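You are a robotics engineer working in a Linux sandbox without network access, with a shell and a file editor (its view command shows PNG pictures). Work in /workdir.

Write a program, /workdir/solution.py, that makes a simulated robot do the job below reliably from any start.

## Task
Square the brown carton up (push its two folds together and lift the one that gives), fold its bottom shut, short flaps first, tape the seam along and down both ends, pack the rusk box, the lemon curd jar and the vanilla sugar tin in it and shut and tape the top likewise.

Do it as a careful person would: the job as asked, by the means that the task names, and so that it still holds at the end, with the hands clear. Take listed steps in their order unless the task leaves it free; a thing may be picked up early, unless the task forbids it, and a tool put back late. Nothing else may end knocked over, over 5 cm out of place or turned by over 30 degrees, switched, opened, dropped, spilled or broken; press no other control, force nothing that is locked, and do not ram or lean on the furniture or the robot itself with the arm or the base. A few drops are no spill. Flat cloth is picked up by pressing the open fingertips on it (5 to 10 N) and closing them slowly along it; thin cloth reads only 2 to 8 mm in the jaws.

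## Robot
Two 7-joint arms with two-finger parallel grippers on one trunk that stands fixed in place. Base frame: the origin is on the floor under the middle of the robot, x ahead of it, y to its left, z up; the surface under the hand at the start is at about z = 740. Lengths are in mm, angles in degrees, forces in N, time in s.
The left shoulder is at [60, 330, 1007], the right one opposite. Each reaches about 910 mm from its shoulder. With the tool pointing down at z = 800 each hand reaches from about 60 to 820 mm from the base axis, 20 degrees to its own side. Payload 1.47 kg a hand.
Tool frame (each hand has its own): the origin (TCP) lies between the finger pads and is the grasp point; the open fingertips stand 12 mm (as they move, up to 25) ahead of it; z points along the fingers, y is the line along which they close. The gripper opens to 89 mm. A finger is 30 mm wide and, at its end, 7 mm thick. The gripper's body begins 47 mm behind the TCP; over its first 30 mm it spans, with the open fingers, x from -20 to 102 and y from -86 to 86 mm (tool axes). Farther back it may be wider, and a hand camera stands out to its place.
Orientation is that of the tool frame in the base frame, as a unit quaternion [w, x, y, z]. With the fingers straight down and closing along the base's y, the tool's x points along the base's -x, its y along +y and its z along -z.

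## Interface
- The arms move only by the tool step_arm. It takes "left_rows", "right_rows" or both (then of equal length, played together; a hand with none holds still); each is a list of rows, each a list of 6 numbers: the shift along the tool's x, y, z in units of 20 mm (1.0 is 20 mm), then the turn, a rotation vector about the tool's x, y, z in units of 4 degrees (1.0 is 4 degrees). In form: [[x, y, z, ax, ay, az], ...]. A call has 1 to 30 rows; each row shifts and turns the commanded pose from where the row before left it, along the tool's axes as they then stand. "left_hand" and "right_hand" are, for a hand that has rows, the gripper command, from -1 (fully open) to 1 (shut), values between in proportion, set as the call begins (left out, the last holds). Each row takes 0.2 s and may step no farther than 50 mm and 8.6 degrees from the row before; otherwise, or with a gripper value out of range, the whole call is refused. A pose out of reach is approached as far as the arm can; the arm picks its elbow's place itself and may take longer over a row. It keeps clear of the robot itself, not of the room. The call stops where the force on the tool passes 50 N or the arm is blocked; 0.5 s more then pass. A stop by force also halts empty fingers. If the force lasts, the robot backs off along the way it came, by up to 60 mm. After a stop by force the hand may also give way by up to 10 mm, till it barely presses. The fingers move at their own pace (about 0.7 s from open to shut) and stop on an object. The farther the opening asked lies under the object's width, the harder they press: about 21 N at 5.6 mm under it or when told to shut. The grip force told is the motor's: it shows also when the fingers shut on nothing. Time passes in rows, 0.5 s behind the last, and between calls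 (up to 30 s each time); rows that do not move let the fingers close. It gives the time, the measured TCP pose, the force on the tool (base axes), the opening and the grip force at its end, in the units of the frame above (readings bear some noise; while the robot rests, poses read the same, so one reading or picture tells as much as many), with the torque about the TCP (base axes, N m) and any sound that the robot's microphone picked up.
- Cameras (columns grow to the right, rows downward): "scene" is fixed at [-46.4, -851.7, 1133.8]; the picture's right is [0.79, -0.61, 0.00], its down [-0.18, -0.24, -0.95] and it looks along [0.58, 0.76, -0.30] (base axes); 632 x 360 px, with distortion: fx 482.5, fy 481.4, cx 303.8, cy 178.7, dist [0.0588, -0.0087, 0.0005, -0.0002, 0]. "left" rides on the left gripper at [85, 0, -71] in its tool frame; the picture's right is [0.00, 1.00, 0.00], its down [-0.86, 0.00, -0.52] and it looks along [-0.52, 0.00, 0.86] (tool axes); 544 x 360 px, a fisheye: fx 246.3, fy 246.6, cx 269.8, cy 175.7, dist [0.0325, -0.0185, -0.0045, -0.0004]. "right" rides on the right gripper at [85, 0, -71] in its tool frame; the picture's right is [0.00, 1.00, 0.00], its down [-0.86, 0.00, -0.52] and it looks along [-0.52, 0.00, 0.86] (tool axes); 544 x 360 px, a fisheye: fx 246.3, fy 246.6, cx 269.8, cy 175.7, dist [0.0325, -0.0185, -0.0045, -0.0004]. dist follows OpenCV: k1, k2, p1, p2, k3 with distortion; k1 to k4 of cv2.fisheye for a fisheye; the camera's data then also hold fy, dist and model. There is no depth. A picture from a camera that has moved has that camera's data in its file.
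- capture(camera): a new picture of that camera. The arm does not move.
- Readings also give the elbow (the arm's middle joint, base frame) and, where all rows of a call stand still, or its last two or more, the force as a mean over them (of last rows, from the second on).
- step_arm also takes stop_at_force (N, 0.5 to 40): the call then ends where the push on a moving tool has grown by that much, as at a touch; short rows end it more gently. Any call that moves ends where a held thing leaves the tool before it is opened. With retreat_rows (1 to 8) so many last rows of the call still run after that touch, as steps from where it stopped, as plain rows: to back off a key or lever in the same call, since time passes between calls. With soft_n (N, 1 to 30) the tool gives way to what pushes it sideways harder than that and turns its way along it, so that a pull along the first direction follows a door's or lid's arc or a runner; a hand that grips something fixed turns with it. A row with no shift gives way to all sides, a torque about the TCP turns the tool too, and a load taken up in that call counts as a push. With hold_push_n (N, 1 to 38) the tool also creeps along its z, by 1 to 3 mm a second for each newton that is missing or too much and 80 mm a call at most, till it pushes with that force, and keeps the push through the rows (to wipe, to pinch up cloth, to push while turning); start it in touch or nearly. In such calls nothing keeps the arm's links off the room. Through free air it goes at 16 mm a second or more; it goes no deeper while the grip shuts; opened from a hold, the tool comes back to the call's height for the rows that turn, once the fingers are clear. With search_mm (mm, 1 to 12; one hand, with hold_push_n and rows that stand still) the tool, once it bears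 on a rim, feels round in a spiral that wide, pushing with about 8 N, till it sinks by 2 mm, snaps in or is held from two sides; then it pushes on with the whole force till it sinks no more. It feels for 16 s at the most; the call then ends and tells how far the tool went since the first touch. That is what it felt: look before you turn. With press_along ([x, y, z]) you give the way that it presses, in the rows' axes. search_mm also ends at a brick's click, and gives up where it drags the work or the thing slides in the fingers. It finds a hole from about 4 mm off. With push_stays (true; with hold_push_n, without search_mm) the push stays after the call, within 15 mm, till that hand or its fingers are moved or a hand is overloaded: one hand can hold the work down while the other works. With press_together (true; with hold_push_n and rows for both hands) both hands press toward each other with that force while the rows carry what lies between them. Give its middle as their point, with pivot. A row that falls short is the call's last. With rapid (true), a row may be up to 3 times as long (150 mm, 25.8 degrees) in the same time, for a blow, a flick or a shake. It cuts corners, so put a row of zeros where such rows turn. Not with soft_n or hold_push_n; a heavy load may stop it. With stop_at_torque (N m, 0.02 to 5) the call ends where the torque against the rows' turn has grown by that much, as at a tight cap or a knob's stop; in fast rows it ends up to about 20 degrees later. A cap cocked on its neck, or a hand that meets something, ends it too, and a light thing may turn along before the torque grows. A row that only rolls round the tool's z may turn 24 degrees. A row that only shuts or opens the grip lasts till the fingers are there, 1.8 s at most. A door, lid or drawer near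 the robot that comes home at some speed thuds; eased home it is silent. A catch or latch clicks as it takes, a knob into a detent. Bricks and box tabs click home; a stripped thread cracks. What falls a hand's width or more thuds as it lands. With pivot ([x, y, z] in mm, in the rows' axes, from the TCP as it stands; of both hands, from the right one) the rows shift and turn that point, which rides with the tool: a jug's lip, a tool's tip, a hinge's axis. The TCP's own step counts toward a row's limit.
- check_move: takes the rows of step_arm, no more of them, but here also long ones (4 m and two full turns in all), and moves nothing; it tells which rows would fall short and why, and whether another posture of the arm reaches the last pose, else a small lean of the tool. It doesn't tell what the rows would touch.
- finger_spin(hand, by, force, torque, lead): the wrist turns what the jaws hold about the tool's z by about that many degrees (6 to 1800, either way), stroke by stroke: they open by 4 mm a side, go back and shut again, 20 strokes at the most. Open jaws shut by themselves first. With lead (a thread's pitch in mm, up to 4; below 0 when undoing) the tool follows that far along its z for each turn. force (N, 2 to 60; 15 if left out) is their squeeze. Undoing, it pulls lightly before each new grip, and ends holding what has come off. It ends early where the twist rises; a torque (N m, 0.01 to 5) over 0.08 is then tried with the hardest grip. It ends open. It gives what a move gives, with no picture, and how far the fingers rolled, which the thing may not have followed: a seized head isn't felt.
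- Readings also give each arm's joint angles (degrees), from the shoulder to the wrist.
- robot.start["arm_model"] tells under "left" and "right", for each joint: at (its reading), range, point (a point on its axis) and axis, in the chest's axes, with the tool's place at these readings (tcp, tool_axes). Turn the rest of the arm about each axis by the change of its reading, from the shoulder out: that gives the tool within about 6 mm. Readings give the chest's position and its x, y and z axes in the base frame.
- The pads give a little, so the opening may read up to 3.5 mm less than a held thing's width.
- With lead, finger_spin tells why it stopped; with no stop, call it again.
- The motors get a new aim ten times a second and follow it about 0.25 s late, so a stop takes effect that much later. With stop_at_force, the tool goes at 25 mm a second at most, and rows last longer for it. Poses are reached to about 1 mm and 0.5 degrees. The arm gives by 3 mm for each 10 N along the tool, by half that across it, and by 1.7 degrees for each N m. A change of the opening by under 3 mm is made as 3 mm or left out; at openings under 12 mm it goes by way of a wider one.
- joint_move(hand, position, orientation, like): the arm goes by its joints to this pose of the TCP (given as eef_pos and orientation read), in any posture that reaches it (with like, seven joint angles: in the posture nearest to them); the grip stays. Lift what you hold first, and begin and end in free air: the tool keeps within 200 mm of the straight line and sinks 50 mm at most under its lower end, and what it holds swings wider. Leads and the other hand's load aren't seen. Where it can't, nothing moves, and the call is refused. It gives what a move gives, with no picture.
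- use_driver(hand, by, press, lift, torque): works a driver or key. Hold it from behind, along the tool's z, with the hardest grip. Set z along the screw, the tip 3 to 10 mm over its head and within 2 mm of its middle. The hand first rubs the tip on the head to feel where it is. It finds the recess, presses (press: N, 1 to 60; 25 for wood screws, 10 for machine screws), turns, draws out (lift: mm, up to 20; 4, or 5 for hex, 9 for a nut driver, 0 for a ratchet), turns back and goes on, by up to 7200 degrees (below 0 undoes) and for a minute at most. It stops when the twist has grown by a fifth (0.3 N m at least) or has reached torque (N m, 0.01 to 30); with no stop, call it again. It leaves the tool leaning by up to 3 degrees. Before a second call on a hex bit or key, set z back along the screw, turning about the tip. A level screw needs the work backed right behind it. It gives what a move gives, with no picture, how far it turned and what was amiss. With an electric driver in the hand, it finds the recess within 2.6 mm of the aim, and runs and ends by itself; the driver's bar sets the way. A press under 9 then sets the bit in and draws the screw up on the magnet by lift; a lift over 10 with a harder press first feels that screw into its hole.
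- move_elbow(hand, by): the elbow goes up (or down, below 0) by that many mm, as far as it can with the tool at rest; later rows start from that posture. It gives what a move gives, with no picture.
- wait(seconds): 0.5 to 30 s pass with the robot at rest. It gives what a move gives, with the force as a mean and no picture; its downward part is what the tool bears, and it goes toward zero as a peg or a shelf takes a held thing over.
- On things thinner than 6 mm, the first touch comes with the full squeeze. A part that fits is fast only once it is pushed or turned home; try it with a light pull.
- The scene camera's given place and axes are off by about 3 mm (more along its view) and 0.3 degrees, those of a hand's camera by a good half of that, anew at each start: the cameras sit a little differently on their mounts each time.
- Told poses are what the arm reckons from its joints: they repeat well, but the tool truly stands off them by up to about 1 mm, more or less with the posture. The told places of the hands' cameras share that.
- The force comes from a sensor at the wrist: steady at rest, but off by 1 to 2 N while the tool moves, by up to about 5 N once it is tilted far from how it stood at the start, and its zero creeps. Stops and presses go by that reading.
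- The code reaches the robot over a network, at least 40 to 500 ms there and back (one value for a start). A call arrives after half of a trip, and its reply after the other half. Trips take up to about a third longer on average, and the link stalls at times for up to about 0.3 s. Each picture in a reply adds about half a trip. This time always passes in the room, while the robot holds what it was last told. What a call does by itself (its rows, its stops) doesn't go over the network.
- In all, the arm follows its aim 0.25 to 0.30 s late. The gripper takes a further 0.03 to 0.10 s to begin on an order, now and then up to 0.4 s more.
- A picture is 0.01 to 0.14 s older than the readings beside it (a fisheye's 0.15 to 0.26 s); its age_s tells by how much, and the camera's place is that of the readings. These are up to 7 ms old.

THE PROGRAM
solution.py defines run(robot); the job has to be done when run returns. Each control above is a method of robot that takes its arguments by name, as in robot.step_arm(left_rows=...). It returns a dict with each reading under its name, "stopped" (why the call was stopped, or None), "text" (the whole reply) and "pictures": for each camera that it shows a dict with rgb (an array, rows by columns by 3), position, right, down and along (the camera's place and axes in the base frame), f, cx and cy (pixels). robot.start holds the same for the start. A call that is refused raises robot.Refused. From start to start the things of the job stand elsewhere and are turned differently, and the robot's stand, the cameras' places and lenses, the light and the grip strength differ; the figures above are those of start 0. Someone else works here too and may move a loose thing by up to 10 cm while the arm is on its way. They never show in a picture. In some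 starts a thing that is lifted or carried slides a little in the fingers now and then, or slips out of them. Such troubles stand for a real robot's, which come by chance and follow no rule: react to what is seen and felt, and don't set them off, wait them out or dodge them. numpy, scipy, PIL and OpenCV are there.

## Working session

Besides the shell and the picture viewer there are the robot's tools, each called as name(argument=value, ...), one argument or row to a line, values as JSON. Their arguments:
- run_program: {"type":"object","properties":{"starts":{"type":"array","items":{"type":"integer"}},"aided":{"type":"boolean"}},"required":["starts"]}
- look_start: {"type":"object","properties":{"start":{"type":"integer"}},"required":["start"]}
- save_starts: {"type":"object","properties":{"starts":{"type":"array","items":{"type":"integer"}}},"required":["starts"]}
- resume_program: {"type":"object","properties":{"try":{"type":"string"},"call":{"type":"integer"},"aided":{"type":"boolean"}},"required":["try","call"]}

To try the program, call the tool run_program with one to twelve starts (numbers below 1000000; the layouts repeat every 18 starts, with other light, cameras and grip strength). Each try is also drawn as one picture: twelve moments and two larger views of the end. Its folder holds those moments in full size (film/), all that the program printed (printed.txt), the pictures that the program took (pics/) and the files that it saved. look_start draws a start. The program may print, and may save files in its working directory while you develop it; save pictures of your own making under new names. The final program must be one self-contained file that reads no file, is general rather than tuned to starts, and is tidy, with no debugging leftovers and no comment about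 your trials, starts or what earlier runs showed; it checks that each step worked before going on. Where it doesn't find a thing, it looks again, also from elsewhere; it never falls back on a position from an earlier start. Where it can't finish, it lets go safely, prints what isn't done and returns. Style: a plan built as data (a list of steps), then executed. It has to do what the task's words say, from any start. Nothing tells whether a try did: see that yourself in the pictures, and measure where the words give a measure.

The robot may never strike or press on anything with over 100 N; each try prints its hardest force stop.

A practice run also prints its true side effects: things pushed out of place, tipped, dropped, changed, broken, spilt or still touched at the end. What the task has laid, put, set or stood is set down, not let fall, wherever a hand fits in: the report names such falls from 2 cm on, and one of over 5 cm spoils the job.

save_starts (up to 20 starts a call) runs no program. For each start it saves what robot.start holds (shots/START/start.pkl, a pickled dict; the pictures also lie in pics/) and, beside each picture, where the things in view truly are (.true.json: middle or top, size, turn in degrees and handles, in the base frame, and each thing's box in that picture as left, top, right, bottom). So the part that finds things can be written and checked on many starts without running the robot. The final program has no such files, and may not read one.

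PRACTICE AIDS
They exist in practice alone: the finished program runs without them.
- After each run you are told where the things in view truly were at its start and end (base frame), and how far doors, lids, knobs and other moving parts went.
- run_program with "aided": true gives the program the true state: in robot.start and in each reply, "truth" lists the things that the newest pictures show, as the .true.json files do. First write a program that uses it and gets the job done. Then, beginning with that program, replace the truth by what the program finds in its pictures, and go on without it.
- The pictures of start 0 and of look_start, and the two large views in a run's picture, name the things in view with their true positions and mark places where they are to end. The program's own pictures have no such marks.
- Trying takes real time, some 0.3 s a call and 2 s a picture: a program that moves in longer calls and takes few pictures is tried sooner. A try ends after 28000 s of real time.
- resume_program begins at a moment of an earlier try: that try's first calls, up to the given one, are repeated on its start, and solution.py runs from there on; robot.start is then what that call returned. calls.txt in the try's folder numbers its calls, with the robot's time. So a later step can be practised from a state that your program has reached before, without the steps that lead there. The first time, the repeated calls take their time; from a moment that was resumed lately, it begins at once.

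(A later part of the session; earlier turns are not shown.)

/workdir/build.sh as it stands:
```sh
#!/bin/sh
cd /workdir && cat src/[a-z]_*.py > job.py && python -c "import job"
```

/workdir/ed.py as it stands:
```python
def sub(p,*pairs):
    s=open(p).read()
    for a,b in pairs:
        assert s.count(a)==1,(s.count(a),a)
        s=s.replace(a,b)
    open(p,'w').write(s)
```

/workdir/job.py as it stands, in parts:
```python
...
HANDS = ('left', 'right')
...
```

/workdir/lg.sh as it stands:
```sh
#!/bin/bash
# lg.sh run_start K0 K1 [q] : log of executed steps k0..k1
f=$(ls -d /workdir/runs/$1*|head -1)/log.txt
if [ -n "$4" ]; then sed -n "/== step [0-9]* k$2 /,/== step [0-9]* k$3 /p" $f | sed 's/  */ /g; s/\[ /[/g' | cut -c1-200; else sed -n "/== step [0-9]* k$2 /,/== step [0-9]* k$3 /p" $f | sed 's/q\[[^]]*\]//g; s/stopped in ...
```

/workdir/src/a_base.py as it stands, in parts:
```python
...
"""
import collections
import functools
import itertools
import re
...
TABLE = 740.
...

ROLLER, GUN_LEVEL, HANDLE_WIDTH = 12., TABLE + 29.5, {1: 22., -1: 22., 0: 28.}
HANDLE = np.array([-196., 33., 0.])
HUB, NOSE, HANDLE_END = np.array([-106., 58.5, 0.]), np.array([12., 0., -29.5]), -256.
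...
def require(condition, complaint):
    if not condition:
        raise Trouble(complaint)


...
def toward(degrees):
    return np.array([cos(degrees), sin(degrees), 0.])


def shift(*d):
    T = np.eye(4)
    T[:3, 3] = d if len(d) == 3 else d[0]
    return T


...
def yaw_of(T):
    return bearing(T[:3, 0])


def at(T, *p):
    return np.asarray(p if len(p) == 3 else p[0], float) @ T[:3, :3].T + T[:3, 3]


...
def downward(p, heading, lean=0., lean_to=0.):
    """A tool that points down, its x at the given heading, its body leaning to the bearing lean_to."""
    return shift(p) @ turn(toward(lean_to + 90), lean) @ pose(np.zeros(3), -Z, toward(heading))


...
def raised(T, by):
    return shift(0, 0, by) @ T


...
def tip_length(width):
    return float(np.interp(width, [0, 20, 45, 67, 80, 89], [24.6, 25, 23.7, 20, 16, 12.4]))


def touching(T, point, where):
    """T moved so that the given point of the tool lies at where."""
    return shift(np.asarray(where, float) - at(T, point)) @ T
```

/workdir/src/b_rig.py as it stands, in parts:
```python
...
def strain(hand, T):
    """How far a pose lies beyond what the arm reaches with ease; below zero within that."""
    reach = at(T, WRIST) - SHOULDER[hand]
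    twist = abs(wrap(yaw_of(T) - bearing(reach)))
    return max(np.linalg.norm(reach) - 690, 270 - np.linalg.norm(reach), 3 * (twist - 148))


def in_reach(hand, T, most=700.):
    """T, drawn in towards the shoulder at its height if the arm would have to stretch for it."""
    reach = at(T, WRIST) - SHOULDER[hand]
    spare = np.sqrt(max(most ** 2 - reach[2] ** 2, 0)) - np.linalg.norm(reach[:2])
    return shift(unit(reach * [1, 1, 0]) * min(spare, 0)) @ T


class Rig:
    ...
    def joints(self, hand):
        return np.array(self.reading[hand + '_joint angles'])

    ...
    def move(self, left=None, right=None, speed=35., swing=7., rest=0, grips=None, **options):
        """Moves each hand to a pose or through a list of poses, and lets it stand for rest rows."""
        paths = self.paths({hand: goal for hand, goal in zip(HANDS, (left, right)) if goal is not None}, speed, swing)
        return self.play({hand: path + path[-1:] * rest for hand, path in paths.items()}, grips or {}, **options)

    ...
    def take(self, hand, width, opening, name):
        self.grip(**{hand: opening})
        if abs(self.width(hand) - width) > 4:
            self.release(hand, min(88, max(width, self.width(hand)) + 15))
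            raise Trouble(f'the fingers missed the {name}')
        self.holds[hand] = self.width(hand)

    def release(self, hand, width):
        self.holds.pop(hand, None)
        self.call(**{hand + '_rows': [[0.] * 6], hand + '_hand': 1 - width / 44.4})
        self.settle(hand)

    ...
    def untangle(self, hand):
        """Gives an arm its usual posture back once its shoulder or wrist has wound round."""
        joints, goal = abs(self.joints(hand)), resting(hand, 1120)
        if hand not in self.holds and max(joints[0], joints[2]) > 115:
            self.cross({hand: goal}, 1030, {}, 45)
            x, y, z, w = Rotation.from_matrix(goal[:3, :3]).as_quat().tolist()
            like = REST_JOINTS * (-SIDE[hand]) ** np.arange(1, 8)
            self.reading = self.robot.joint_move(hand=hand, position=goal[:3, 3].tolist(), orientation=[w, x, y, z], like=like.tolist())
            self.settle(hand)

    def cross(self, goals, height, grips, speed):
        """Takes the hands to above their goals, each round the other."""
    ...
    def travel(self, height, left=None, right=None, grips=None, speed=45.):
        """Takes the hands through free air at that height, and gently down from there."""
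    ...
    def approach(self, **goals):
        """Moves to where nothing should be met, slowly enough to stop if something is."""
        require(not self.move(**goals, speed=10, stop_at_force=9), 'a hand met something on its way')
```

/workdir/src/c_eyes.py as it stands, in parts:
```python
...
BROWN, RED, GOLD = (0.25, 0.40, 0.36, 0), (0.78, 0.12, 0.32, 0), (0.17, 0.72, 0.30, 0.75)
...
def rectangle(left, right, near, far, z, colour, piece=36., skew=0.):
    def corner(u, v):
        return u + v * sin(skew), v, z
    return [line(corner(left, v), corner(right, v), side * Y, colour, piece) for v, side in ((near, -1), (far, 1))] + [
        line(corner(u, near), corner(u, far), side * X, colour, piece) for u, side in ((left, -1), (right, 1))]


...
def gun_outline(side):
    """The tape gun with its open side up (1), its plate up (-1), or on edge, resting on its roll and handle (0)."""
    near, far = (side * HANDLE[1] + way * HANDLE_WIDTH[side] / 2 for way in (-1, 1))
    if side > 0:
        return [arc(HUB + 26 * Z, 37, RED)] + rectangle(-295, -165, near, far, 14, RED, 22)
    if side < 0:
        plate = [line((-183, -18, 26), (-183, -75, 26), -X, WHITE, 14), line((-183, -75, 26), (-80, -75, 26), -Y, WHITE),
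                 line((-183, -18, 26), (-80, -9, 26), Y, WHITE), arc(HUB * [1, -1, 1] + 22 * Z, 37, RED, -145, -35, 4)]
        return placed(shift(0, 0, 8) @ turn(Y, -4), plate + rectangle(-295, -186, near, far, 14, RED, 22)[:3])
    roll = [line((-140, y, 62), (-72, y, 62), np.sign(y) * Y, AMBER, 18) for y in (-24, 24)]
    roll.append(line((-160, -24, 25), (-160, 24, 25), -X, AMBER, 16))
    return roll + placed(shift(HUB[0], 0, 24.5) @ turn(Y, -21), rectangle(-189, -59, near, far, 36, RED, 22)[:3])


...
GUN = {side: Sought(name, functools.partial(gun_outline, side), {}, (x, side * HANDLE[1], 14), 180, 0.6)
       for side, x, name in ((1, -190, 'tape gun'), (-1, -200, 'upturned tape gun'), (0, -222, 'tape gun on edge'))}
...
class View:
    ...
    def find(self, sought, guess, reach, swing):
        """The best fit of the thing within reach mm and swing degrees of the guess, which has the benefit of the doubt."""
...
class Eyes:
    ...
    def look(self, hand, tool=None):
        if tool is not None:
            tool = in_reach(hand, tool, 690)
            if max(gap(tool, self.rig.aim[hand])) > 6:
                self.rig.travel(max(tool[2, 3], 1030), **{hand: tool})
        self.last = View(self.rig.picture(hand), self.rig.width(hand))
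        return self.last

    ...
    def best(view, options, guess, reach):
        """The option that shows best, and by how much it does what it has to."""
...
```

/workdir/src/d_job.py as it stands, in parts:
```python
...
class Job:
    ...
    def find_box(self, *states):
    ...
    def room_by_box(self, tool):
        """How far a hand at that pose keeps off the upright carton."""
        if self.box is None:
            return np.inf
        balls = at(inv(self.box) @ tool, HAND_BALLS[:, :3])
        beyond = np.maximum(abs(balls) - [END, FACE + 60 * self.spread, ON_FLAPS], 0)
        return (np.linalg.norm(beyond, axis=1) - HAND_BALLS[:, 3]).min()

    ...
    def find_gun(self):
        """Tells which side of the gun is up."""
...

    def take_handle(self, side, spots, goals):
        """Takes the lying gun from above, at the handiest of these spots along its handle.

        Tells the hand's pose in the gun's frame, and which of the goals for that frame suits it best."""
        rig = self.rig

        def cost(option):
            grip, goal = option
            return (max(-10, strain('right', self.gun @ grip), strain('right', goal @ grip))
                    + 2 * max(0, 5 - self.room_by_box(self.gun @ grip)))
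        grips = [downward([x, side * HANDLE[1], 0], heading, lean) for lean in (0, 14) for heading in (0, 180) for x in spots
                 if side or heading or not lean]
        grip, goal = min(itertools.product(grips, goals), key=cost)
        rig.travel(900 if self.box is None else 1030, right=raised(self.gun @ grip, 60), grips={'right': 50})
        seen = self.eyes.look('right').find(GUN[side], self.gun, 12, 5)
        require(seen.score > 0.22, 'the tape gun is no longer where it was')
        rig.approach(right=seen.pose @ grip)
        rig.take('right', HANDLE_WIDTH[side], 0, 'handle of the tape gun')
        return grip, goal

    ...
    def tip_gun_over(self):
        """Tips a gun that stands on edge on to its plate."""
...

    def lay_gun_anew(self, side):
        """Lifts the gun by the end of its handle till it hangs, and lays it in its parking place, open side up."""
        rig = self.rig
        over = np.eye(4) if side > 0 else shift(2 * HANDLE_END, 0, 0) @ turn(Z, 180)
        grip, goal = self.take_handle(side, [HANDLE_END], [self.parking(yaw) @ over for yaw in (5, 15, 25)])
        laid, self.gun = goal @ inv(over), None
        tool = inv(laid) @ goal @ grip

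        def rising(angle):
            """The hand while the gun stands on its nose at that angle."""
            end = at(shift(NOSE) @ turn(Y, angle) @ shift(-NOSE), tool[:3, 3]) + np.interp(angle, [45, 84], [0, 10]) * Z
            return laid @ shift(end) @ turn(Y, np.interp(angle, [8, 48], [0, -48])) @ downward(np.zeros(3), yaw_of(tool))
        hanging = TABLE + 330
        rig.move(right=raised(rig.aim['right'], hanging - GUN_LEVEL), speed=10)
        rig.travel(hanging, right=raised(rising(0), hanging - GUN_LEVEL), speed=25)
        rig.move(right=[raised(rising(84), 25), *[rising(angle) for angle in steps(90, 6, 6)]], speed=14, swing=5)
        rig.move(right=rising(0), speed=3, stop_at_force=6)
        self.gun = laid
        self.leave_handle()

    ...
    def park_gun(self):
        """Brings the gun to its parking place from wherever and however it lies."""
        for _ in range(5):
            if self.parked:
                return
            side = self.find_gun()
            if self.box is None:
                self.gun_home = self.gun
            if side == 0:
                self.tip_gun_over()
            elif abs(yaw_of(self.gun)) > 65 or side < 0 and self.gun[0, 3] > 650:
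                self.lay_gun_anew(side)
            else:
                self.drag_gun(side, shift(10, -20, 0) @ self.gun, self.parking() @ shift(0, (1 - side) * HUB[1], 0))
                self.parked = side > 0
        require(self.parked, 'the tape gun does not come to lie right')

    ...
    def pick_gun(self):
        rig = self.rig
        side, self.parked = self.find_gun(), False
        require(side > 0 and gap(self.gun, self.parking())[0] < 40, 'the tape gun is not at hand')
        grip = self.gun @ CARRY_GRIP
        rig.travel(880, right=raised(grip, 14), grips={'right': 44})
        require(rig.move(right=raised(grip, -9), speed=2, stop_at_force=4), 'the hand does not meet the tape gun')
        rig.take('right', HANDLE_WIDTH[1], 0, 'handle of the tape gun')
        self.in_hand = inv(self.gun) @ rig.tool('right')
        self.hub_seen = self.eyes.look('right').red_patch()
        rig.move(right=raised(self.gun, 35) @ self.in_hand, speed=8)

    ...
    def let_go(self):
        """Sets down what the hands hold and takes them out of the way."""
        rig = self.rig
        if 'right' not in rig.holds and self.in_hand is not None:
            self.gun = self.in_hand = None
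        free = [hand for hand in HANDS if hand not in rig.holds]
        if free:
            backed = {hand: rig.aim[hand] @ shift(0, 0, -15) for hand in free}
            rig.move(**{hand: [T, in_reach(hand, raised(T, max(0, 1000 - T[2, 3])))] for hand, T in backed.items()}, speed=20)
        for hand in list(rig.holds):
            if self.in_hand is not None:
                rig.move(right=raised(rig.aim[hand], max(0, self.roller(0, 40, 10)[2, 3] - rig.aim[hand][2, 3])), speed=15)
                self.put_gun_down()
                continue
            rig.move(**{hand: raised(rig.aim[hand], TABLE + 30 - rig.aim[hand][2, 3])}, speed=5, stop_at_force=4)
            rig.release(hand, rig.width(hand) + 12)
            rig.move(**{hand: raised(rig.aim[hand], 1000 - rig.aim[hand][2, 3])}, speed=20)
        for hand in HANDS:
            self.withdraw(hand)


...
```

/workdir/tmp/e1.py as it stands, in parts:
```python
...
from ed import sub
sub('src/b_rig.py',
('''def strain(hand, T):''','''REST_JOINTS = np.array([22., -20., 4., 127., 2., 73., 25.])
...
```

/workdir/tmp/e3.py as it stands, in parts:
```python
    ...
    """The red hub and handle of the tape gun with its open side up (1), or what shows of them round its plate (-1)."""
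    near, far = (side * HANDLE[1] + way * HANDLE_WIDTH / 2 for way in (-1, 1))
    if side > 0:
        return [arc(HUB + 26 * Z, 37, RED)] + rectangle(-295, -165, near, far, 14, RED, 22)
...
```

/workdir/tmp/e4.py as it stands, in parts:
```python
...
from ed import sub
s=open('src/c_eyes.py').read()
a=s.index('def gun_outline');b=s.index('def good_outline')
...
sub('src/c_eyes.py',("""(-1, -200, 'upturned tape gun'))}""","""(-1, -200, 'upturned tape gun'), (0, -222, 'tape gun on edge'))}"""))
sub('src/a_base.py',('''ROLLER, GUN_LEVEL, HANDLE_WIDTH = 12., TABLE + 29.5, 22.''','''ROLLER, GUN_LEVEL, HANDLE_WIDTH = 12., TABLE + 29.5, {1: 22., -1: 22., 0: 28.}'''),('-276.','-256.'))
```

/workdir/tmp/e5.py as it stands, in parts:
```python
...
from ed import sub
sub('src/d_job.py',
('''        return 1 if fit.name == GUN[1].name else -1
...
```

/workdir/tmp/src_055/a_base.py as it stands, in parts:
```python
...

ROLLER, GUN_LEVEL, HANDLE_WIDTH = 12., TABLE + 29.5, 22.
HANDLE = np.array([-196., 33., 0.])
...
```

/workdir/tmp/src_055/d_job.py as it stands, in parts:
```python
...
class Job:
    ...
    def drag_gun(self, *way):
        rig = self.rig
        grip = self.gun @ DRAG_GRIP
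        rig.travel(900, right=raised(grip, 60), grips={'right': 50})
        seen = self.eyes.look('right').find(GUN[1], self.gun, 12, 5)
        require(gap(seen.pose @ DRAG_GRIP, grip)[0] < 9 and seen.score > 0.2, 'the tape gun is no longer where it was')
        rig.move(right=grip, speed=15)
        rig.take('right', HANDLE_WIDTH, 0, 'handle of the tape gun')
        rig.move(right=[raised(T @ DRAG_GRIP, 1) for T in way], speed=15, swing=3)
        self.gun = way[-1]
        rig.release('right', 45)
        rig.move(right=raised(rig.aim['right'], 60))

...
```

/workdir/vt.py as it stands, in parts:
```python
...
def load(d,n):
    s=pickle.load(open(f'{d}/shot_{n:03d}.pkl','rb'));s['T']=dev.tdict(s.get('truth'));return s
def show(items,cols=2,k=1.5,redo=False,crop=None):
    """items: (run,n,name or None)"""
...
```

```bash
cd /workdir && python -c "
from vt import *
show([('063_start8',120,'tape gun on edge'),('063_start8',124,'tape gun on edge'),('063_start8',129,None),('063_start8',114,'tape gun on edge')],2,1.5)
s=load('runs/063_start8',129);print(s['T'].get('red tape gun'))
"; ./lg.sh 063_start17 6 7 q | head -40;  ./lg.sh 063_start4 6 7 q | head -70
```

```text
{'name': 'red tape gun', 'centre': [443.0, -381.0, 789.0], 'size': [307.0, 125.0, 58.0], 'yaw': -8.0, 'tilt': 90, 'foot_top_z': [676.0, 903.0], 'handles': [[350.0, -368.0, 772.0]]}
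== step 6 k6 (resume call 103) park
 #105 t277 step8 r:[385 -329 1081] F[0.2 0.2 -0.7] w32 q[16 -43 -11 138 -10 71 10] 
 SEE#107 tape gun 0.38 [519 -275 770] -16 err [-21.2 30.1 -0.9] | 0.1s
 SEE#107 upturned tape gun 0.87 [560 -208 770] -14 err [1.4 4.2 0.6] | 0.1s
 SEE#107 tape gun on edge 0.49 [534 -274 770] -23 err [-7. 34.6 -8. ] | 0.1s
 #108 t282 step7 r:[321 -114 1055] F[-0.3 0. -0.6] w32 q[20 -37 20 136 2 70 52] 
 SEE#110 tape gun 0.16 [612 -347 770] -13 err [87.3 -16. 1.5] | 0.1s
 SEE#110 upturned tape gun 0.36 [557 -206 770] -14 err [-2.6 5.4 1.1] | 0.1s
 SEE#110 tape gun on edge 0.15 [554 -138 770] 6 err [-22.4 171.7 21.5] | 0.1s
 SEE#110 tape gun 0.16 [612 -347 770] -13 err [87.3 -16. 1.5] | 0.1s
 SEE#110 upturned tape gun 0.36 [557 -206 770] -14 err [-2.6 5.4 1.1] | 0.1s
 SEE#110 tape gun on edge 0.22 [327 56 770] 94 err [-292.1 299.8 109.5] | 0.1s
 #111 t287 step7 r:[346 -73 1094] F[-0.2 0.2 -0.6] w32 q[18 -27 25 122 -1 75 56] 
 SEE#113 tape gun 0.07 [507 -184 770] 7 | 0.1s
 SEE#113 upturned tape gun 0.13 [560 -181 770] -11 | 0.0s
 SEE#113 tape gun on edge 0.12 [557 -144 770] 6 | 0.1s
 SEE#113 tape gun 0.09 [502 -67 770] 46 | 0.1s
 SEE#113 upturned tape gun 0.13 [560 -181 770] -11 | 0.1s
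 SEE#113 tape gun on edge 0.25 [339 62 770] 91 | 0.1s
 #114 t293 step7 r:[296 -152 1134] F[0. -0.2 -0.6] w32 q[20 -43 16 127 1 85 47] 
 #115 t294 move0 r:[296 -152 1134] F[0. -0.1 -0.5] w32 q[31 -41 10 127 -5 85 53] 
 SEE#117 tape gun 0.33 [543 -274 770] -15 err [1.4 37.3 -0.1] | 0.1s
 SEE#117 upturned tape gun 0.78 [561 -208 770] -14 err [2.3 4.8 0.6] | 0.1s
 SEE#117 tape gun on edge 0.36 [551 -229 770] -13 err [-2.4 83.1 2.3] | 0.1s
 #118 t299 step7 r:[306 -176 1030] F[-0.2 0.4 0. ] w50 q[30 -38 1 139 1 78 46] 
 #119 t304 step21 r:[306 -176 946] F[-0.4 0.3 1. ] w50 q[31 -36 1 152 1 63 46] stopped in row 11 (right hand): the force on the tool changed by as much as was asked; the
TROUBLE a hand met something on its way | [880, 830, 818, 371, 376, 48] ow 11 (right hand): the force on the tool changed by as much as was asked; the commanded pose now lies on the row's line, as far
 TRUE [348.0, -64.0, 866.0] -95.0 90 bBf=0 btf=0 bw=91 fBf=0 ftf=1 lBf=0 lw=89 rBf=-0 rtf=2 rw=89 rusk box:[431.0, 275.0, 770.0]30.0,0 lemon curd jar:[464.0, 190.0, 772.0]27.0,0 vanilla sugar tin:[523
 TRUE [348.0, -64.0, 866.0] -95.0 90 bBf=0 btf=0 bw=91 fBf=0 ftf=1 lBf=0 lw=89 rBf=-0 rtf=2 rw=89 rusk box:[431.0, 275.0, 770.0]30.0,0 lemon curd jar:[464.0, 190.0, 772.0]27.0,0 vanilla sugar tin:[523
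Could not park: a hand met something on its way.
 #122 t307 step3 l:[400 501 1045] F[0.1 0.1 0.3] w45 q[-14 -20 -11 124 -4 76 -23] r:[306 -176 1000] F[-0.1 0.3 0. ] w50 q[31 -37 1 144 1 73 46] 
 #123 t310 step7 l:[400 499 1029] F[0.5 0.1 0.3] w45 q[-14 -20 -11 126 -4 73 -23] 
 #124 t313 step13 r:[400 -501 1031] F[-0.1 0.2 0.1] w50 q[23 -26 -41 124 -18 77 -10] 
 #125 t314 move0 r:[400 -500 1031] F[-0.3 0.3 0. ] w50 q[18 -25 -37 125 -16 76 -12] 
== step 6 k7 (resume call 125) park
== step 6 k6 (resume call 106) park
 #108 t279 step8 r:[386 -329 1081] F[0.1 0.7 0.1] w32 q[-13 -42 9 138 8 71 -7] 
 SEE#110 tape gun 0.19 [614 -395 770] -7 err [86.4 -11.4 0.3] | 0.1s
 SEE#110 upturned tape gun 0.63 [546 -263 770] -6 err [3.6 10.4 1.4] | 0.1s
 SEE#110 tape gun on edge 0.25 [525 -208 770] 19 err [-24.3 163.2 26.2] | 0.1s
 #111 t283 step7 r:[296 -206 1055] F[0.6 0.7 0. ] w32 q[-6 -61 25 146 18 78 13] 
 #112 t285 move0 r:[295 -206 1055] F[0.3 0.6 0.2] w32 q[13 -56 14 147 6 75 27] 
 SEE#114 tape gun 0.28 [544 -331 770] -7 err [9.6 43.7 -0.3] | 0.1s
 SEE#114 upturned tape gun 0.68 [547 -268 770] -8 err [4.9 5.9 -0.5] | 0.1s
 SEE#114 tape gun on edge 0.30 [513 -314 770] -9 err [-23.3 56.7 -2.1] | 0.1s
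 #115 t289 step7 r:[280 -268 1054] F[0.4 0.6 0.3] w32 q[12 -64 6 151 0 80 21] 
 SEE#117 tape gun 0.33 [541 -337 770] -8 err [7.1 37. -1. ] | 0.1s
 SEE#117 upturned tape gun 0.86 [546 -268 770] -7 err [4. 6. -0.1] | 0.1s
 SEE#117 tape gun on edge 0.33 [543 -293 770] -6 err [3.4 81.3 0.7] | 0.1s
 #118 t297 step25 r:[289 -269 1031] F[0.1 0.7 0.2] w50 q[69 -63 -32 144 -28 95 -123] 
 #119 t299 move0 r:[290 -269 1031] F[0.9 0.3 0.3] w50 q[28 -50 -9 146 -7 84 -150] 
 #120 t308 step21 r:[290 -270 832] F[0.5 0.8 0.2] w50 q[27 -37 -15 173 -14 44 -148] 
 SEE#122 upturned tape gun 0.53 [543 -275 770] -8 err [1.6 -2. -0.6] | 0.0s
 #123 t313 step7 r:[285 -274 769] F[0.5 0.5 0.4] w50 q[27 -20 -19 176 -16 24 -149] 
 #124 t314 step1 r:[285 -274 770] F[0.2 0.3 0.4] w22 q[27 -20 -19 176 -16 24 -149] 
 #125 t321 step30 r:[576 -585 774] F[-3.2 3.2 8.7] w22 q[103 -63 -112 97 -64 68 -176] 
 #126 t322 step1 r:[586 -597 775] F[0.6 2.6 7.4] w22 q[102 -70 -106 93 -70 74 -176] 
 #127 t324 step1 r:[586 -598 775] F[0.2 0.8 0.1] w44 q[102 -70 -106 93 -70 74 -176] 
 #128 t325 step2 r:[585 -597 840] F[0.7 0.8 -0.1] w44 q[100 -72 -95 92 -72 85 -176] 
 #129 t327 step29 r:[585 -597 989] F[0.6 0.4 -0.1] w44 q[110 -82 -62 77 -88 119 -175] 
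TROUBLE the right hand fell short by 92 mm and 180 degrees | [872, 798, 797, 656, 636, 367, 360, 59, 249] a turn about the tool's z of: [350.0, 0.0] chest position: [0.0, -0.2, 1007.0] chest axes: [[1
 TRUE [345.0, -127.0, 866.0] -98.0 90 rBf=-0 rtf=2 rw=88 rusk box:[490.0, 55.0, 770.0]127.0,0 lemon curd jar:[571.0, 96.0, 772.0]124.0,0 vanilla sugar tin:[635.0, 163.0, 770.0]124.0,0 red tape gun:[70
 TRUE [345.0, -127.0, 866.0] -98.0 90 rBf=-0 rtf=2 rw=88 rusk box:[490.0, 55.0, 770.0]127.0,0 lemon curd jar:[571.0, 96.0, 772.0]124.0,0 vanilla sugar tin:[635.0, 163.0, 770.0]124.0,0 red tape gun:[70
Could not park: the right hand fell short by 92 mm and 180 degrees.
 #132 t329 step2 l:[399 500 1045] F[-0.3 0.5 0. ] w46 q[-48 -20 18 123 6 76 -32] r:[584 -598 995] F[0.6 1. 0.2] w44 q[110 -81 -62 76 -87 119 -175] 
While letting go: the right hand fell short by 9 mm and 1 degrees.
 #133 t330 step2 l:[400 500 1060] F[-0.2 0.1 0. ] w46 q[-48 -20 17 121 6 79 -32] r:[582 -598 1002] F[0.5 0.8 0.3] w44 q[111 -81 -62 75 -87 120 -175] 
While letting go: the right hand fell short by 9 mm and 0 degrees.
 #134 t331 step2 l:[399 500 1075] F[-0.2 0.3 -0.2] w46 q[-47 -20 17 118 6 81 -32] r:[581 -599 1008] F[0.6 0.7 0.3] w44 q[111 -80 -62 74 -87 120 -176] 
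While letting go: the right hand fell short by 9 mm and 0 degrees.
== step 6 k7 (resume call 134) park
```

View /workdir/tmp/v.png

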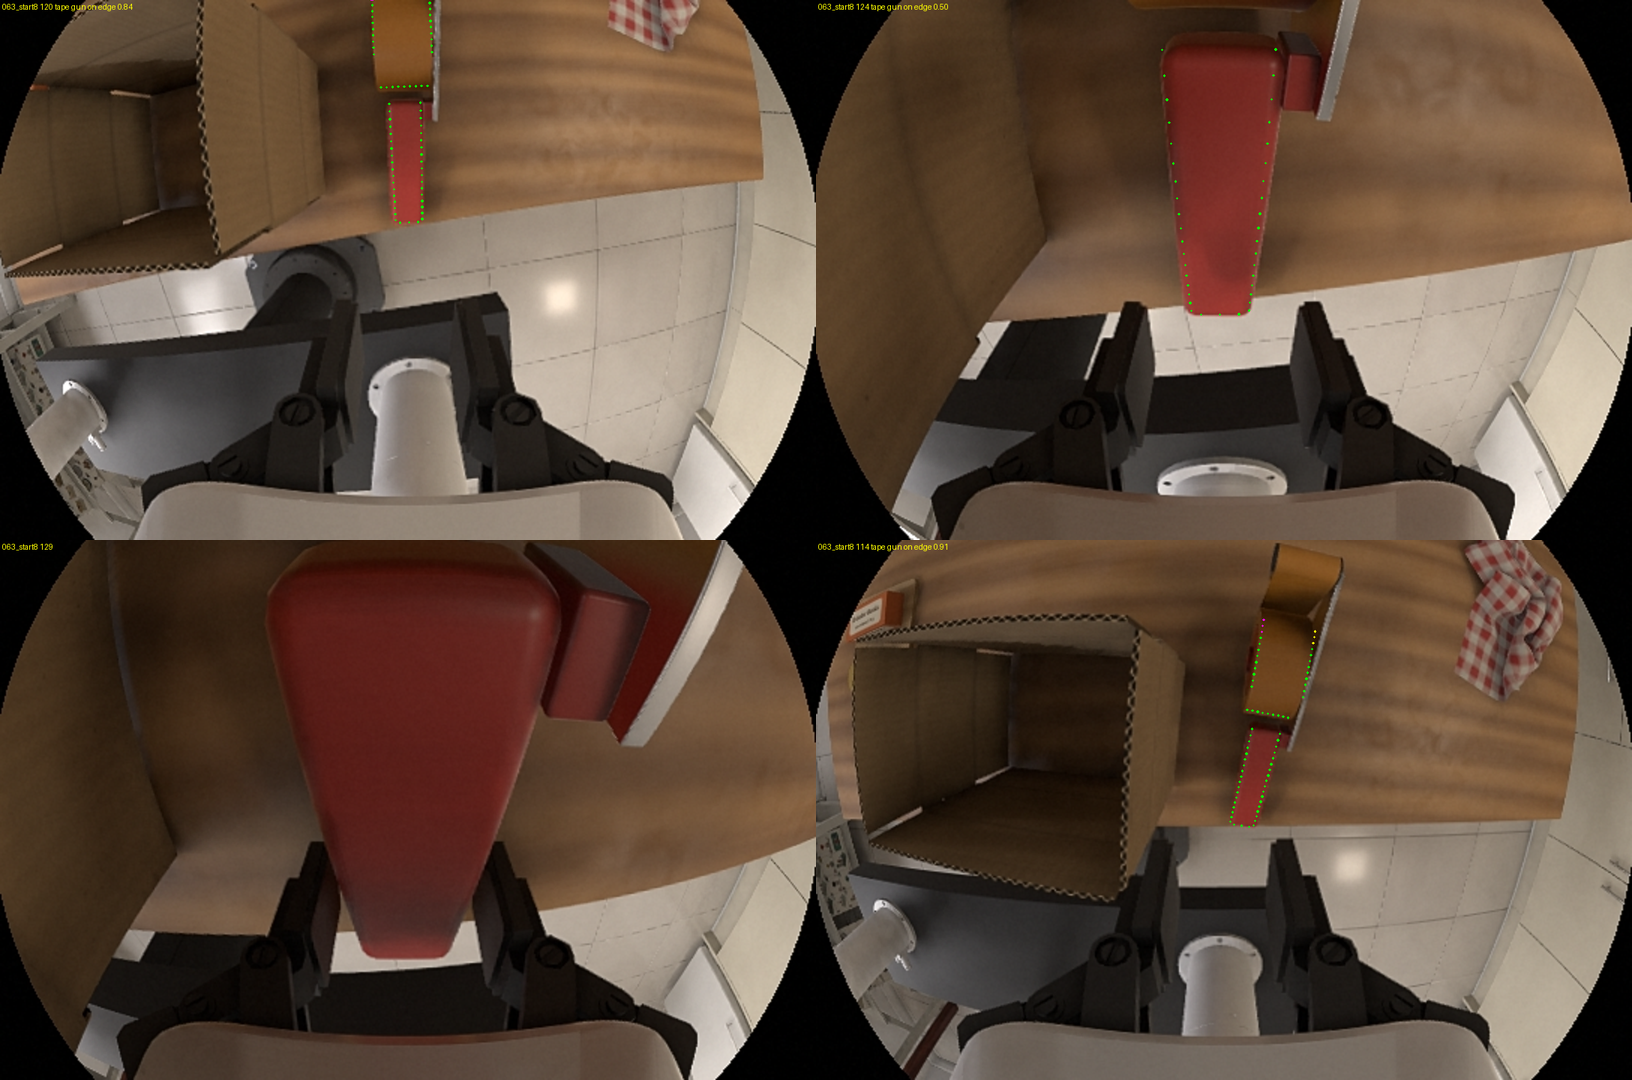

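```bash
cd /workdir
python - <<'E'
from ed import sub
sub('src/a_base.py',("ROLLER, GUN_LEVEL, HANDLE_WIDTH = 12., TABLE + 29.5, {1: 22., -1: 22., 0: 28.}","ROLLER, GUN_LEVEL, HANDLE_WIDTH = 12., TABLE + 29.5, 22."),
("import collections\n","import collections\nimport contextlib\n"))
sub('src/c_eyes.py',("    near, far = (side * HANDLE[1] + way * HANDLE_WIDTH[side] / 2 for way in (-1, 1))\n","    near, far = (side * HANDLE[1] + way * HANDLE_WIDTH / 2 for way in (-1, 1))\n"),
("rectangle(-189, -59, near, far, 36, RED, 22)","rectangle(-189, -59, -15.5, 15.5, 36, RED, 22)"))
sub('src/b_rig.py',("""        if hand not in self.holds and max(joints[0], joints[2]) > 115:
            self.cross({hand: goal}, 1030, {}, 45)
""","""        if hand not in self.holds and (joints[::2] > [115, 115, 170, 170]).any():
            with contextlib.suppress(Trouble):
                self.cross({hand: goal}, 1030, {}, 45)
"""))
s=open('src/d_job.py').read()
a=s.index("    def take_handle(");b=s.index("    def lay_gun_anew(")
s=s[:a]+'''    def take_handle(self, side, spots, headings, goals):
        """Takes the lying gun from above, at the handiest of these spots along its handle.

        Tells the hand's pose in the gun's frame, and which of the goals for that frame suits it best."""
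        rig = self.rig

        def cost(option):
            grip, goal = option
            return (max(-10, strain('right', self.gun @ grip), strain('right', goal @ grip))
                    + 2 * max(0, 5 - self.room_by_box(self.gun @ grip)))
        grips = [downward([x, side * HANDLE[1], 0], heading, lean) for lean in (0, 14) for heading in headings for x in spots]
        grip, goal = min(itertools.product(grips, goals), key=cost)
        rig.travel(900 if self.box is None else 1030, right=raised(self.gun @ grip, 60), grips={'right': 50})
        seen = self.eyes.look('right').find(GUN[side], self.gun, 12, 5)
        require(seen.score > 0.22, 'the tape gun is no longer where it was')
        rig.approach(right=seen.pose @ grip)
        rig.take('right', HANDLE_WIDTH, 0, 'handle of the tape gun')
        return grip, goal

    def leave_handle(self):
        self.rig.release('right', 45)
        self.rig.move(right=raised(self.rig.aim['right'], 70))

    def drag_gun(self, side, by_way_of, goal):
        grip, _ = self.take_handle(side, (-204, -230, -255), [0], [goal])
        self.rig.move(right=[raised(T @ grip, 1) for T in (by_way_of, goal)], speed=15, swing=3)
        self.gun = goal
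        self.leave_handle()

    def pull_gun(self, side):
        """Draws the gun to the right by a press on its top: clear of the carton or, from its edge, on to its plate."""
        rig = self.rig
        way = -90 if side else yaw_of(self.gun) - 90
        top = at(self.gun, HUB[0] - 10, side * (HUB[1] - 10), 28 if side else 78)
        tool, away = touching(downward(np.zeros(3), way, 25, way), [15, 0, tip_length(0)], top), shift(110 * toward(way))
        rig.travel(1030, right=raised(tool, 20), grips={'right': 0})
        require(rig.move(right=raised(tool, -15), speed=2, stop_at_force=4), 'the hand does not meet the tape gun')
        pressed = raised(rig.aim['right'], -7)
        rig.move(right=[pressed, away @ pressed, raised(away @ pressed, 30)], speed=8)
        self.gun = away @ self.gun

'''+s[b:]
open('src/d_job.py','w').write(s)
sub('src/d_job.py',("self.take_handle(side, [HANDLE_END], [self.parking","self.take_handle(side, [HANDLE_END], (0, 180), [self.parking"),
("rig.take('right', HANDLE_WIDTH[1], 0,","rig.take('right', HANDLE_WIDTH, 0,"),
("""        for _ in range(5):
            if self.parked:
                return
            side = self.find_gun()
            if self.box is None:
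                self.gun_home = self.gun
            if side == 0:
                self.tip_gun_over()
""","""        if self.gun is None and self.box is not None:
            with contextlib.suppress(Trouble):
                self.find_box('ajar', 'shut', 'shorts in', 'open')
        for _ in range(6):
            if self.parked:
                return
            side = self.find_gun()
            if self.box is None:
                self.gun_home = self.gun
            if side == 0 or self.room_by_box(self.gun @ downward([HANDLE_END, side * HANDLE[1], 0], 0)) < 5:
                self.pull_gun(side)
"""),
("""        if free:
            backed = {hand: rig.aim[hand] @ shift(0, 0, -15) for hand in free}
            rig.move(**{hand: [T, in_reach(hand, raised(T, max(0, 1000 - T[2, 3])))] for hand, T in backed.items()}, speed=20)
""","""        for hand in free:
            backed = rig.aim[hand] @ shift(0, 0, -15)
            with contextlib.suppress(Trouble):
                rig.move(**{hand: [backed, in_reach(hand, raised(backed, max(0, 1000 - backed[2, 3])))]}, speed=20)
"""))
E
./build.sh; sed -n '/def let_go/,/^def found/p' src/d_job.py; cat tmp/t10.py
```

```text
    def let_go(self):
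        """Sets down what the hands hold and takes them out of the way."""
        rig = self.rig
        if 'right' not in rig.holds and self.in_hand is not None:
            self.gun = self.in_hand = None
        free = [hand for hand in HANDS if hand not in rig.holds]
        for hand in free:
            backed = rig.aim[hand] @ shift(0, 0, -15)
            with contextlib.suppress(Trouble):
                rig.move(**{hand: [backed, in_reach(hand, raised(backed, max(0, 1000 - backed[2, 3])))]}, speed=20)
        for hand in list(rig.holds):
            if self.in_hand is not None:
                rig.move(right=raised(rig.aim[hand], max(0, self.roller(0, 40, 10)[2, 3] - rig.aim[hand][2, 3])), speed=15)
                self.put_gun_down()
                continue
            rig.move(**{hand: raised(rig.aim[hand], TABLE + 30 - rig.aim[hand][2, 3])}, speed=5, stop_at_force=4)
            rig.release(hand, rig.width(hand) + 12)
            rig.move(**{hand: raised(rig.aim[hand], 1000 - rig.aim[hand][2, 3])}, speed=20)
        for hand in HANDS:
            self.withdraw(hand)


def found(fit, name):
import sys;sys.path.insert(0,'/workdir')
from vt import *
for run in sys.argv[1:]:
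    o=[];done=set()
    for f in finds(run):
        if 'gun' not in f['name'] or f['n'] in done: continue
        s=load(f['dir'],f['n']);c=s['T'].get('red tape gun');done.add(f['n'])
        if not c: continue
        side=1 if c['tilt']<45 else -1 if c['tilt']>135 else 0
        G=frame(*c['centre'][:2],GUN_LEVEL,c['yaw'])@shift(141.5,-50.5*side,0)
        v=View(s['pic'],W(s['pic']));fits={k:v.find(GUN[k],G@shift(5,5,0),f['reach'] if f['reach']<20 else 70,min(24,f['swing'])) for k in GUN}
        o.append(f"{f['n']}{'c' if f['reach']<20 else ''}:"+'/'.join(('*'*(k==side))+f"{fits[k].score*100:.0f}" for k in GUN)+f"{err(G,fits[side]).round().astype(int).tolist()}".replace(', ',','))
    print(run,*o[:16])
```

```bash
cd /workdir && python - <<'E'
from ed import sub
sub('src/d_job.py',("""        free = [hand for hand in HANDS if hand not in rig.holds]
        for hand in free:
            backed = rig.aim[hand] @ shift(0, 0, -15)
            with contextlib.suppress(Trouble):
                rig.move(**{hand: [backed, in_reach(hand, raised(backed, max(0, 1000 - backed[2, 3])))]}, speed=20)
""","""        backed = {hand: rig.aim[hand] @ shift(0, 0, -15) for hand in HANDS if hand not in rig.holds}
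        with contextlib.suppress(Trouble):
            rig.move(**{hand: [T, in_reach(hand, raised(T, max(0, 1000 - T[2, 3])))] for hand, T in backed.items()}, speed=20)
"""))
E
./build.sh; python tmp/t10.py 063_start8 061_start4 062_start8
```

```text
063_start8 22:*89/42/70[-1,3,-1] 27:*87/45/48[0,3,1] 31c:*67/12/12[5,1,0] 97:*92/46/48[1,3,1] 114:42/46/*91[4,-3,-1] 117:44/46/*94[3,0,0] 120:47/45/*84[4,4,1] 124c:1/34/*49[5,1,1] 135:44/46/*94[3,1,0] 138:46/47/*84[-10,3,1] 142c:1/29/*48[-6,-1,0] 153:45/46/*93[2,0,0] 156:46/47/*83[2,4,1] 160c:1/34/*48[-6,-1,0] 171:45/46/*93[3,-1,0] 174:46/47/*85[-9,4,1]
061_start4 22:*94/48/48[3,5,1] 27c:*71/16/15[7,2,0] 91:*92/47/47[1,5,1] 107:38/*92/38[3,10,2] 117:38/*92/39[3,9,1] 127:38/*92/38[3,9,1] 137:38/*91/38[3,9,1]
062_start8 22:*88/42/69[-1,3,-1] 27:*90/44/48[0,3,1] 31c:*68/12/8[3,2,0] 95:*92/45/50[0,3,1] 112:41/43/*89[5,0,0] 116:50/40/*61[2,0,0] 120:51/42/*60[2,-9,-2] 123:48/43/*67[-12,5,1] 126:50/41/*59[2,-5,-1] 129:36/36/*74[7,22,7] 134:41/38/*62[3,7,2] 138:51/41/*59[2,9,2] 141:48/44/*67[-11,3,1] 144:51/43/*60[3,-7,-1] 147:0/7/*18[14,-13,-3] 155:39/43/*86[5,-2,-1]
```

run_program(
  starts=[8,17,4],
  aided=true,
)

```text
start 8: the program ran to its end; ended at 765 s after 358 calls; force stops 0; side effects: none; picture: runs/064_start8/film.png
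truly, at the start (base frame, mm): brown carton middle [498.0, -124.0, 742.0], turned -121.0 degrees; rusk box middle [620.0, 194.0, 770.0], turned -90.0 degrees; brown carton inside top [460.0, -100.0, 818.0], turned -121.0 degrees; lemon curd jar middle [531.0, 210.0, 772.0], turned -93.0 degrees; vanilla sugar tin middle [440.0, 195.0, 770.0], turned -93.0 degrees; brown carton back wall middle [420.0, -252.0, 751.0], turned to 178.0 degrees (shut 90.0, open 0.0); brown carton back bottom flap middle [344.0, -205.0, 751.0], turned to 0.0 degrees (shut 90.0, open 0.0); brown carton front bottom flap middle [422.0, -77.0, 742.0], turned to 0.0 degrees (shut 90.0, open 0.0); brown carton left wall middle [516.0, -94.0, 748.0], turned to 2.0 degrees (shut 90.0, open 0.0); brown carton left bottom flap middle [444.0, -49.0, 748.0], turned to 0.0 degrees (shut 90.0, open 0.0); brown carton back top flap middle [496.0, -298.0, 751.0], turned to 0.0 degrees (shut 90.0, open 0.0); brown carton front top flap middle [574.0, -170.0, 742.0], turned to 0.0 degrees (shut 90.0, open 0.0); brown carton left top flap middle [589.0, -138.0, 748.0], turned to 0.0 degrees (shut 90.0, open 0.0); gift board middle [530.0, 200.0, 745.0], turned -93.0 degrees; red tape gun middle [538.0, -469.0, 769.0], turned 8.0 degrees
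truly, at the end (base frame, mm): brown carton middle [386.0, -2.0, 866.0], turned -91.0 degrees; rusk box middle [620.0, 194.0, 770.0], turned -90.0 degrees; brown carton inside top [463.0, -4.0, 911.0], turned -91.0 degrees; lemon curd jar middle [531.0, 210.0, 772.0], turned -93.0 degrees; vanilla sugar tin middle [440.0, 195.0, 770.0], turned -93.0 degrees; brown carton right bottom flap middle [460.0, -114.0, 951.0], turned to 5.5 degrees (shut 90.0, open 0.0); brown carton left bottom flap middle [466.0, 106.0, 951.0], turned to 0.1 degrees (shut 90.0, open 0.0); brown carton right wall middle [460.0, -118.0, 866.0], turned to 88.7 degrees (shut 90.0, open 0.0); red tape gun middle [732.0, -441.0, 789.0], turned -6.0 degrees; brown carton left wall middle [466.0, 106.0, 866.0], turned to 88.7 degrees (shut 90.0, open 0.0); gift board middle [530.0, 200.0, 745.0], turned -93.0 degrees
truly, parts that move: brown carton back wall turns from 90 (shut) to 0 (open) degrees: 178 at the start, 45 to 178 on the way, 91.3 at the end; brown carton back bottom flap turns from 90 (shut) to 0 (open) degrees: 0 at the start, 0 to 0.1 on the way, 0.1 at the end; brown carton front bottom flap turns from 90 (shut) to 0 (open) degrees: 0 at the start, 0 to 0.1 on the way, 0 at the end; brown carton left wall turns from 90 (shut) to 0 (open) degrees: 2 at the start, 2 to 135 on the way, 88.7 at the end; brown carton left bottom flap turns from 90 (shut) to 0 (open) degrees: 0 at the start, 0 to 0.1 on the way, 0.1 at the end; brown carton back top flap turns from 90 (shut) to 0 (open) degrees: 0 at the start, 0 to 0.5 on the way, 0.1 at the end; brown carton front top flap turns from 90 (shut) to 0 (open) degrees: 0 at the start, 0 to 1.4 on the way, 1.4 at the end; brown carton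 left top flap turns from 90 (shut) to 0 (open) degrees: 0 at the start, 0 to 0.1 on the way, 0.1 at the end
== step 10 k14 (resume call 358) park
Could not park: the right hand lost what it held.
Could not park: the right hand lost what it held.
Could not park: the right hand fell short by 20 mm and 0 degrees.
Could not park: the right hand fell short by 20 mm and 0 degrees.

start 17: the program ran to its end; ended at 1012 s after 381 calls; force stops 0; side effects: none; picture: runs/064_start17/film.png
truly, at the start (base frame, mm): brown carton middle [361.0, -94.0, 742.0], turned -92.0 degrees; rusk box middle [431.0, 275.0, 770.0], turned 30.0 degrees; brown carton inside top [316.0, -92.0, 818.0], turned -92.0 degrees; lemon curd jar middle [464.0, 190.0, 772.0], turned 27.0 degrees; vanilla sugar tin middle [523.0, 119.0, 770.0], turned 27.0 degrees; brown carton front top flap middle [449.0, -98.0, 742.0], turned to 0.0 degrees (shut 90.0, open 0.0); brown carton left top flap middle [447.0, -63.0, 748.0], turned to 0.0 degrees (shut 90.0, open 0.0); gift board middle [473.0, 195.0, 745.0], turned 27.0 degrees; brown carton back top flap middle [443.0, -248.0, 751.0], turned to 0.0 degrees (shut 90.0, open 0.0); brown carton left wall middle [362.0, -59.0, 748.0], turned to 2.0 degrees (shut 90.0, open 0.0); brown carton back wall middle [354.0, -244.0, 751.0], turned to 178.0 degrees (shut 90.0, open 0.0); brown carton left bottom flap middle [277.0, -55.0, 748.0], turned to 0.0 degrees (shut 90.0, open 0.0); brown carton front bottom flap middle [272.0, -90.0, 742.0], turned to 0.0 degrees (shut 90.0, open 0.0); brown carton back bottom flap middle [265.0, -240.0, 751.0], turned to 0.0 degrees (shut 90.0, open 0.0); carton leaflet middle [776.0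, 60.0, 873.0], turned -99.0 degrees; red tape gun middle [424.0, -493.0, 769.0], turned -11.0 degrees
truly, at the end (base frame, mm): brown carton middle [347.0, -160.0, 866.0], turned -95.0 degrees; rusk box middle [431.0, 275.0, 770.0], turned 30.0 degrees; brown carton inside top [423.0, -166.0, 911.0], turned -95.0 degrees; lemon curd jar middle [464.0, 190.0, 772.0], turned 27.0 degrees; vanilla sugar tin middle [523.0, 120.0, 770.0], turned 27.0 degrees; red tape gun middle [698.0, -524.0, 769.0], turned 5.0 degrees; checked napkin middle [525.0, -744.0, 758.0], its own corners [[562.0, -711.0, 741.0], [621.0, -802.0, 741.0], [537.0, -841.0, 741.0], [395.0, -635.0, 741.0]], 28% lying open; brown carton right wall middle [414.0, -281.0, 866.0], turned to 87.3 degrees (shut 90.0, open 0.0); brown carton right top flap middle [414.0, -281.0, 782.0], turned to -0.1 degrees (shut 90.0, open 0.0); brown carton right bottom flap middle [414.0, -280.0, 951.0], turned to 0.9 degrees (shut 90.0, open 0.0); brown carton back wall middle [499.0, -179.0, 866.0], turned to 92.7 degrees (shut 90.0, open 0.0); brown carton back top flap middle [499.0, -179.0, 778.0], turned to 0.5 degrees (shut 90.0, open 0.0); brown carton back bottom flap middle [499.0, -179.0, 955.0], turned to 0.1 degrees (shut 90.0, open 0.0); gift board middle [473.0, 195.0, 745.0], turned 27.0 degrees
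truly, parts that move: brown carton front top flap turns from 90 (shut) to 0 (open) degrees: 0 at the start, 0 to 1.8 on the way, 0.8 at the end; brown carton left top flap turns from 90 (shut) to 0 (open) degrees: 0 at the start, 0 to 1.4 on the way, 1.4 at the end; brown carton back top flap turns from 90 (shut) to 0 (open) degrees: 0 at the start, 0 to 0.5 on the way, 0.5 at the end; brown carton left wall turns from 90 (shut) to 0 (open) degrees: 2 at the start, 2 to 135 on the way, 87.3 at the end; brown carton back wall turns from 90 (shut) to 0 (open) degrees: 178 at the start, 45 to 178 on the way, 92.7 at the end; brown carton left bottom flap turns from 90 (shut) to 0 (open) degrees: 0 at the start, 0 to 0.2 on the way, 0.2 at the end; brown carton front bottom flap turns from 90 (shut) to 0 (open) degrees: 0 at the start, 0 to 0.1 on the way, 0.1 at the end; brown carton back bottom flap turns from 90 (shut) to 0 (open) degrees: 0 at the start, 0 to 0.1 on the way, 0.1 at the end
== end; undone 0
Could not square the carton up: the fingers lost the fold of the carton.
Could not drop: the right hand lost what it held.
Could not drop: the right hand lost what it held.

start 4: the program ran to its end; ended at 436 s after 189 calls; force stops 0; side effects: none; picture: runs/064_start4/film.png
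truly, at the start (base frame, mm): brown carton middle [508.0, -181.0, 742.0], turned -66.0 degrees; rusk box middle [490.0, 55.0, 770.0], turned 127.0 degrees; brown carton inside top [467.0, -199.0, 818.0], turned -66.0 degrees; lemon curd jar middle [571.0, 96.0, 772.0], turned 124.0 degrees; vanilla sugar tin middle [635.0, 163.0, 770.0], turned 124.0 degrees; gift board middle [565.0, 105.0, 745.0], turned 124.0 degrees; brown carton left bottom flap middle [416.0, -183.0, 748.0], turned to 0.0 degrees (shut 90.0, open 0.0); brown carton front bottom flap middle [427.0, -217.0, 742.0], turned to 0.0 degrees (shut 90.0, open 0.0); brown carton back bottom flap middle [487.0, -354.0, 751.0], turned to 0.0 degrees (shut 90.0, open 0.0); brown carton left wall middle [494.0, -149.0, 748.0], turned to 2.0 degrees (shut 90.0, open 0.0); brown carton back wall middle [568.0, -319.0, 751.0], turned to 178.0 degrees (shut 90.0, open 0.0); brown carton left top flap middle [572.0, -115.0, 748.0], turned to 0.0 degrees (shut 90.0, open 0.0); brown carton front top flap middle [590.0, -146.0, 742.0], turned to 0.0 degrees (shut 90.0, open 0.0); brown carton back top flap middle [649.0, -283.0, 751.0], turned to 0.0 degrees (shut 90.0, open 0.0)
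truly, at the end (base frame, mm): brown carton middle [322.0, -66.0, 866.0], turned -130.0 degrees; rusk box middle [490.0, 55.0, 770.0], turned 126.0 degrees; brown carton inside top [381.0, -115.0, 911.0], turned -130.0 degrees; lemon curd jar middle [571.0, 97.0, 772.0], turned 123.0 degrees; vanilla sugar tin middle [635.0, 163.0, 770.0], turned 123.0 degrees; red tape gun middle [352.0, -303.0, 772.0], turned 17.0 degrees; brown carton right bottom flap middle [307.0, -203.0, 951.0], turned to -0.1 degrees (shut 90.0, open 0.0); brown carton back bottom flap middle [436.0, -168.0, 955.0], turned to 0.1 degrees (shut 90.0, open 0.0); brown carton right wall middle [307.0, -203.0, 866.0], turned to 88.0 degrees (shut 90.0, open 0.0); brown carton back wall middle [436.0, -168.0, 866.0], turned to 92.0 degrees (shut 90.0, open 0.0); brown carton right top flap middle [308.0, -202.0, 782.0], turned to 0.9 degrees (shut 90.0, open 0.0); brown carton back top flap middle [436.0, -168.0, 778.0], turned to 0.0 degrees (shut 90.0, open 0.0); brown carton front bottom flap middle [322.0, -66.0, 955.0], turned to 0.2 degrees (shut 90.0, open 0.0)
truly, parts that move: brown carton left bottom flap turns from 90 (shut) to 0 (open) degrees: 0 at the start, 0 to 0 on the way, 0 at the end; brown carton front bottom flap turns from 90 (shut) to 0 (open) degrees: 0 at the start, 0 to 0.2 on the way, 0.2 at the end; brown carton back bottom flap turns from 90 (shut) to 0 (open) degrees: 0 at the start, 0 to 0.1 on the way, 0.1 at the end; brown carton left wall turns from 90 (shut) to 0 (open) degrees: 2 at the start, 2 to 135 on the way, 88 at the end; brown carton back wall turns from 90 (shut) to 0 (open) degrees: 178 at the start, 45 to 178 on the way, 92 at the end; brown carton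 left top flap turns from 90 (shut) to 0 (open) degrees: 0 at the start, 0 to 1.4 on the way, 1.4 at the end; brown carton front top flap turns from 90 (shut) to 0 (open) degrees: 0 at the start, 0 to 1.5 on the way, 1.2 at the end; brown carton back top flap turns from 90 (shut) to 0 (open) degrees: 0 at the start, 0 to 0.1 on the way, 0 at the end
== step 6 k10 (resume call 189) park
Could not park: the tape gun is nowhere to be seen.
Could not park: the tape gun is nowhere to be seen.
Could not park: the tape gun is nowhere to be seen.
Could not park: the tape gun is nowhere to be seen.
```

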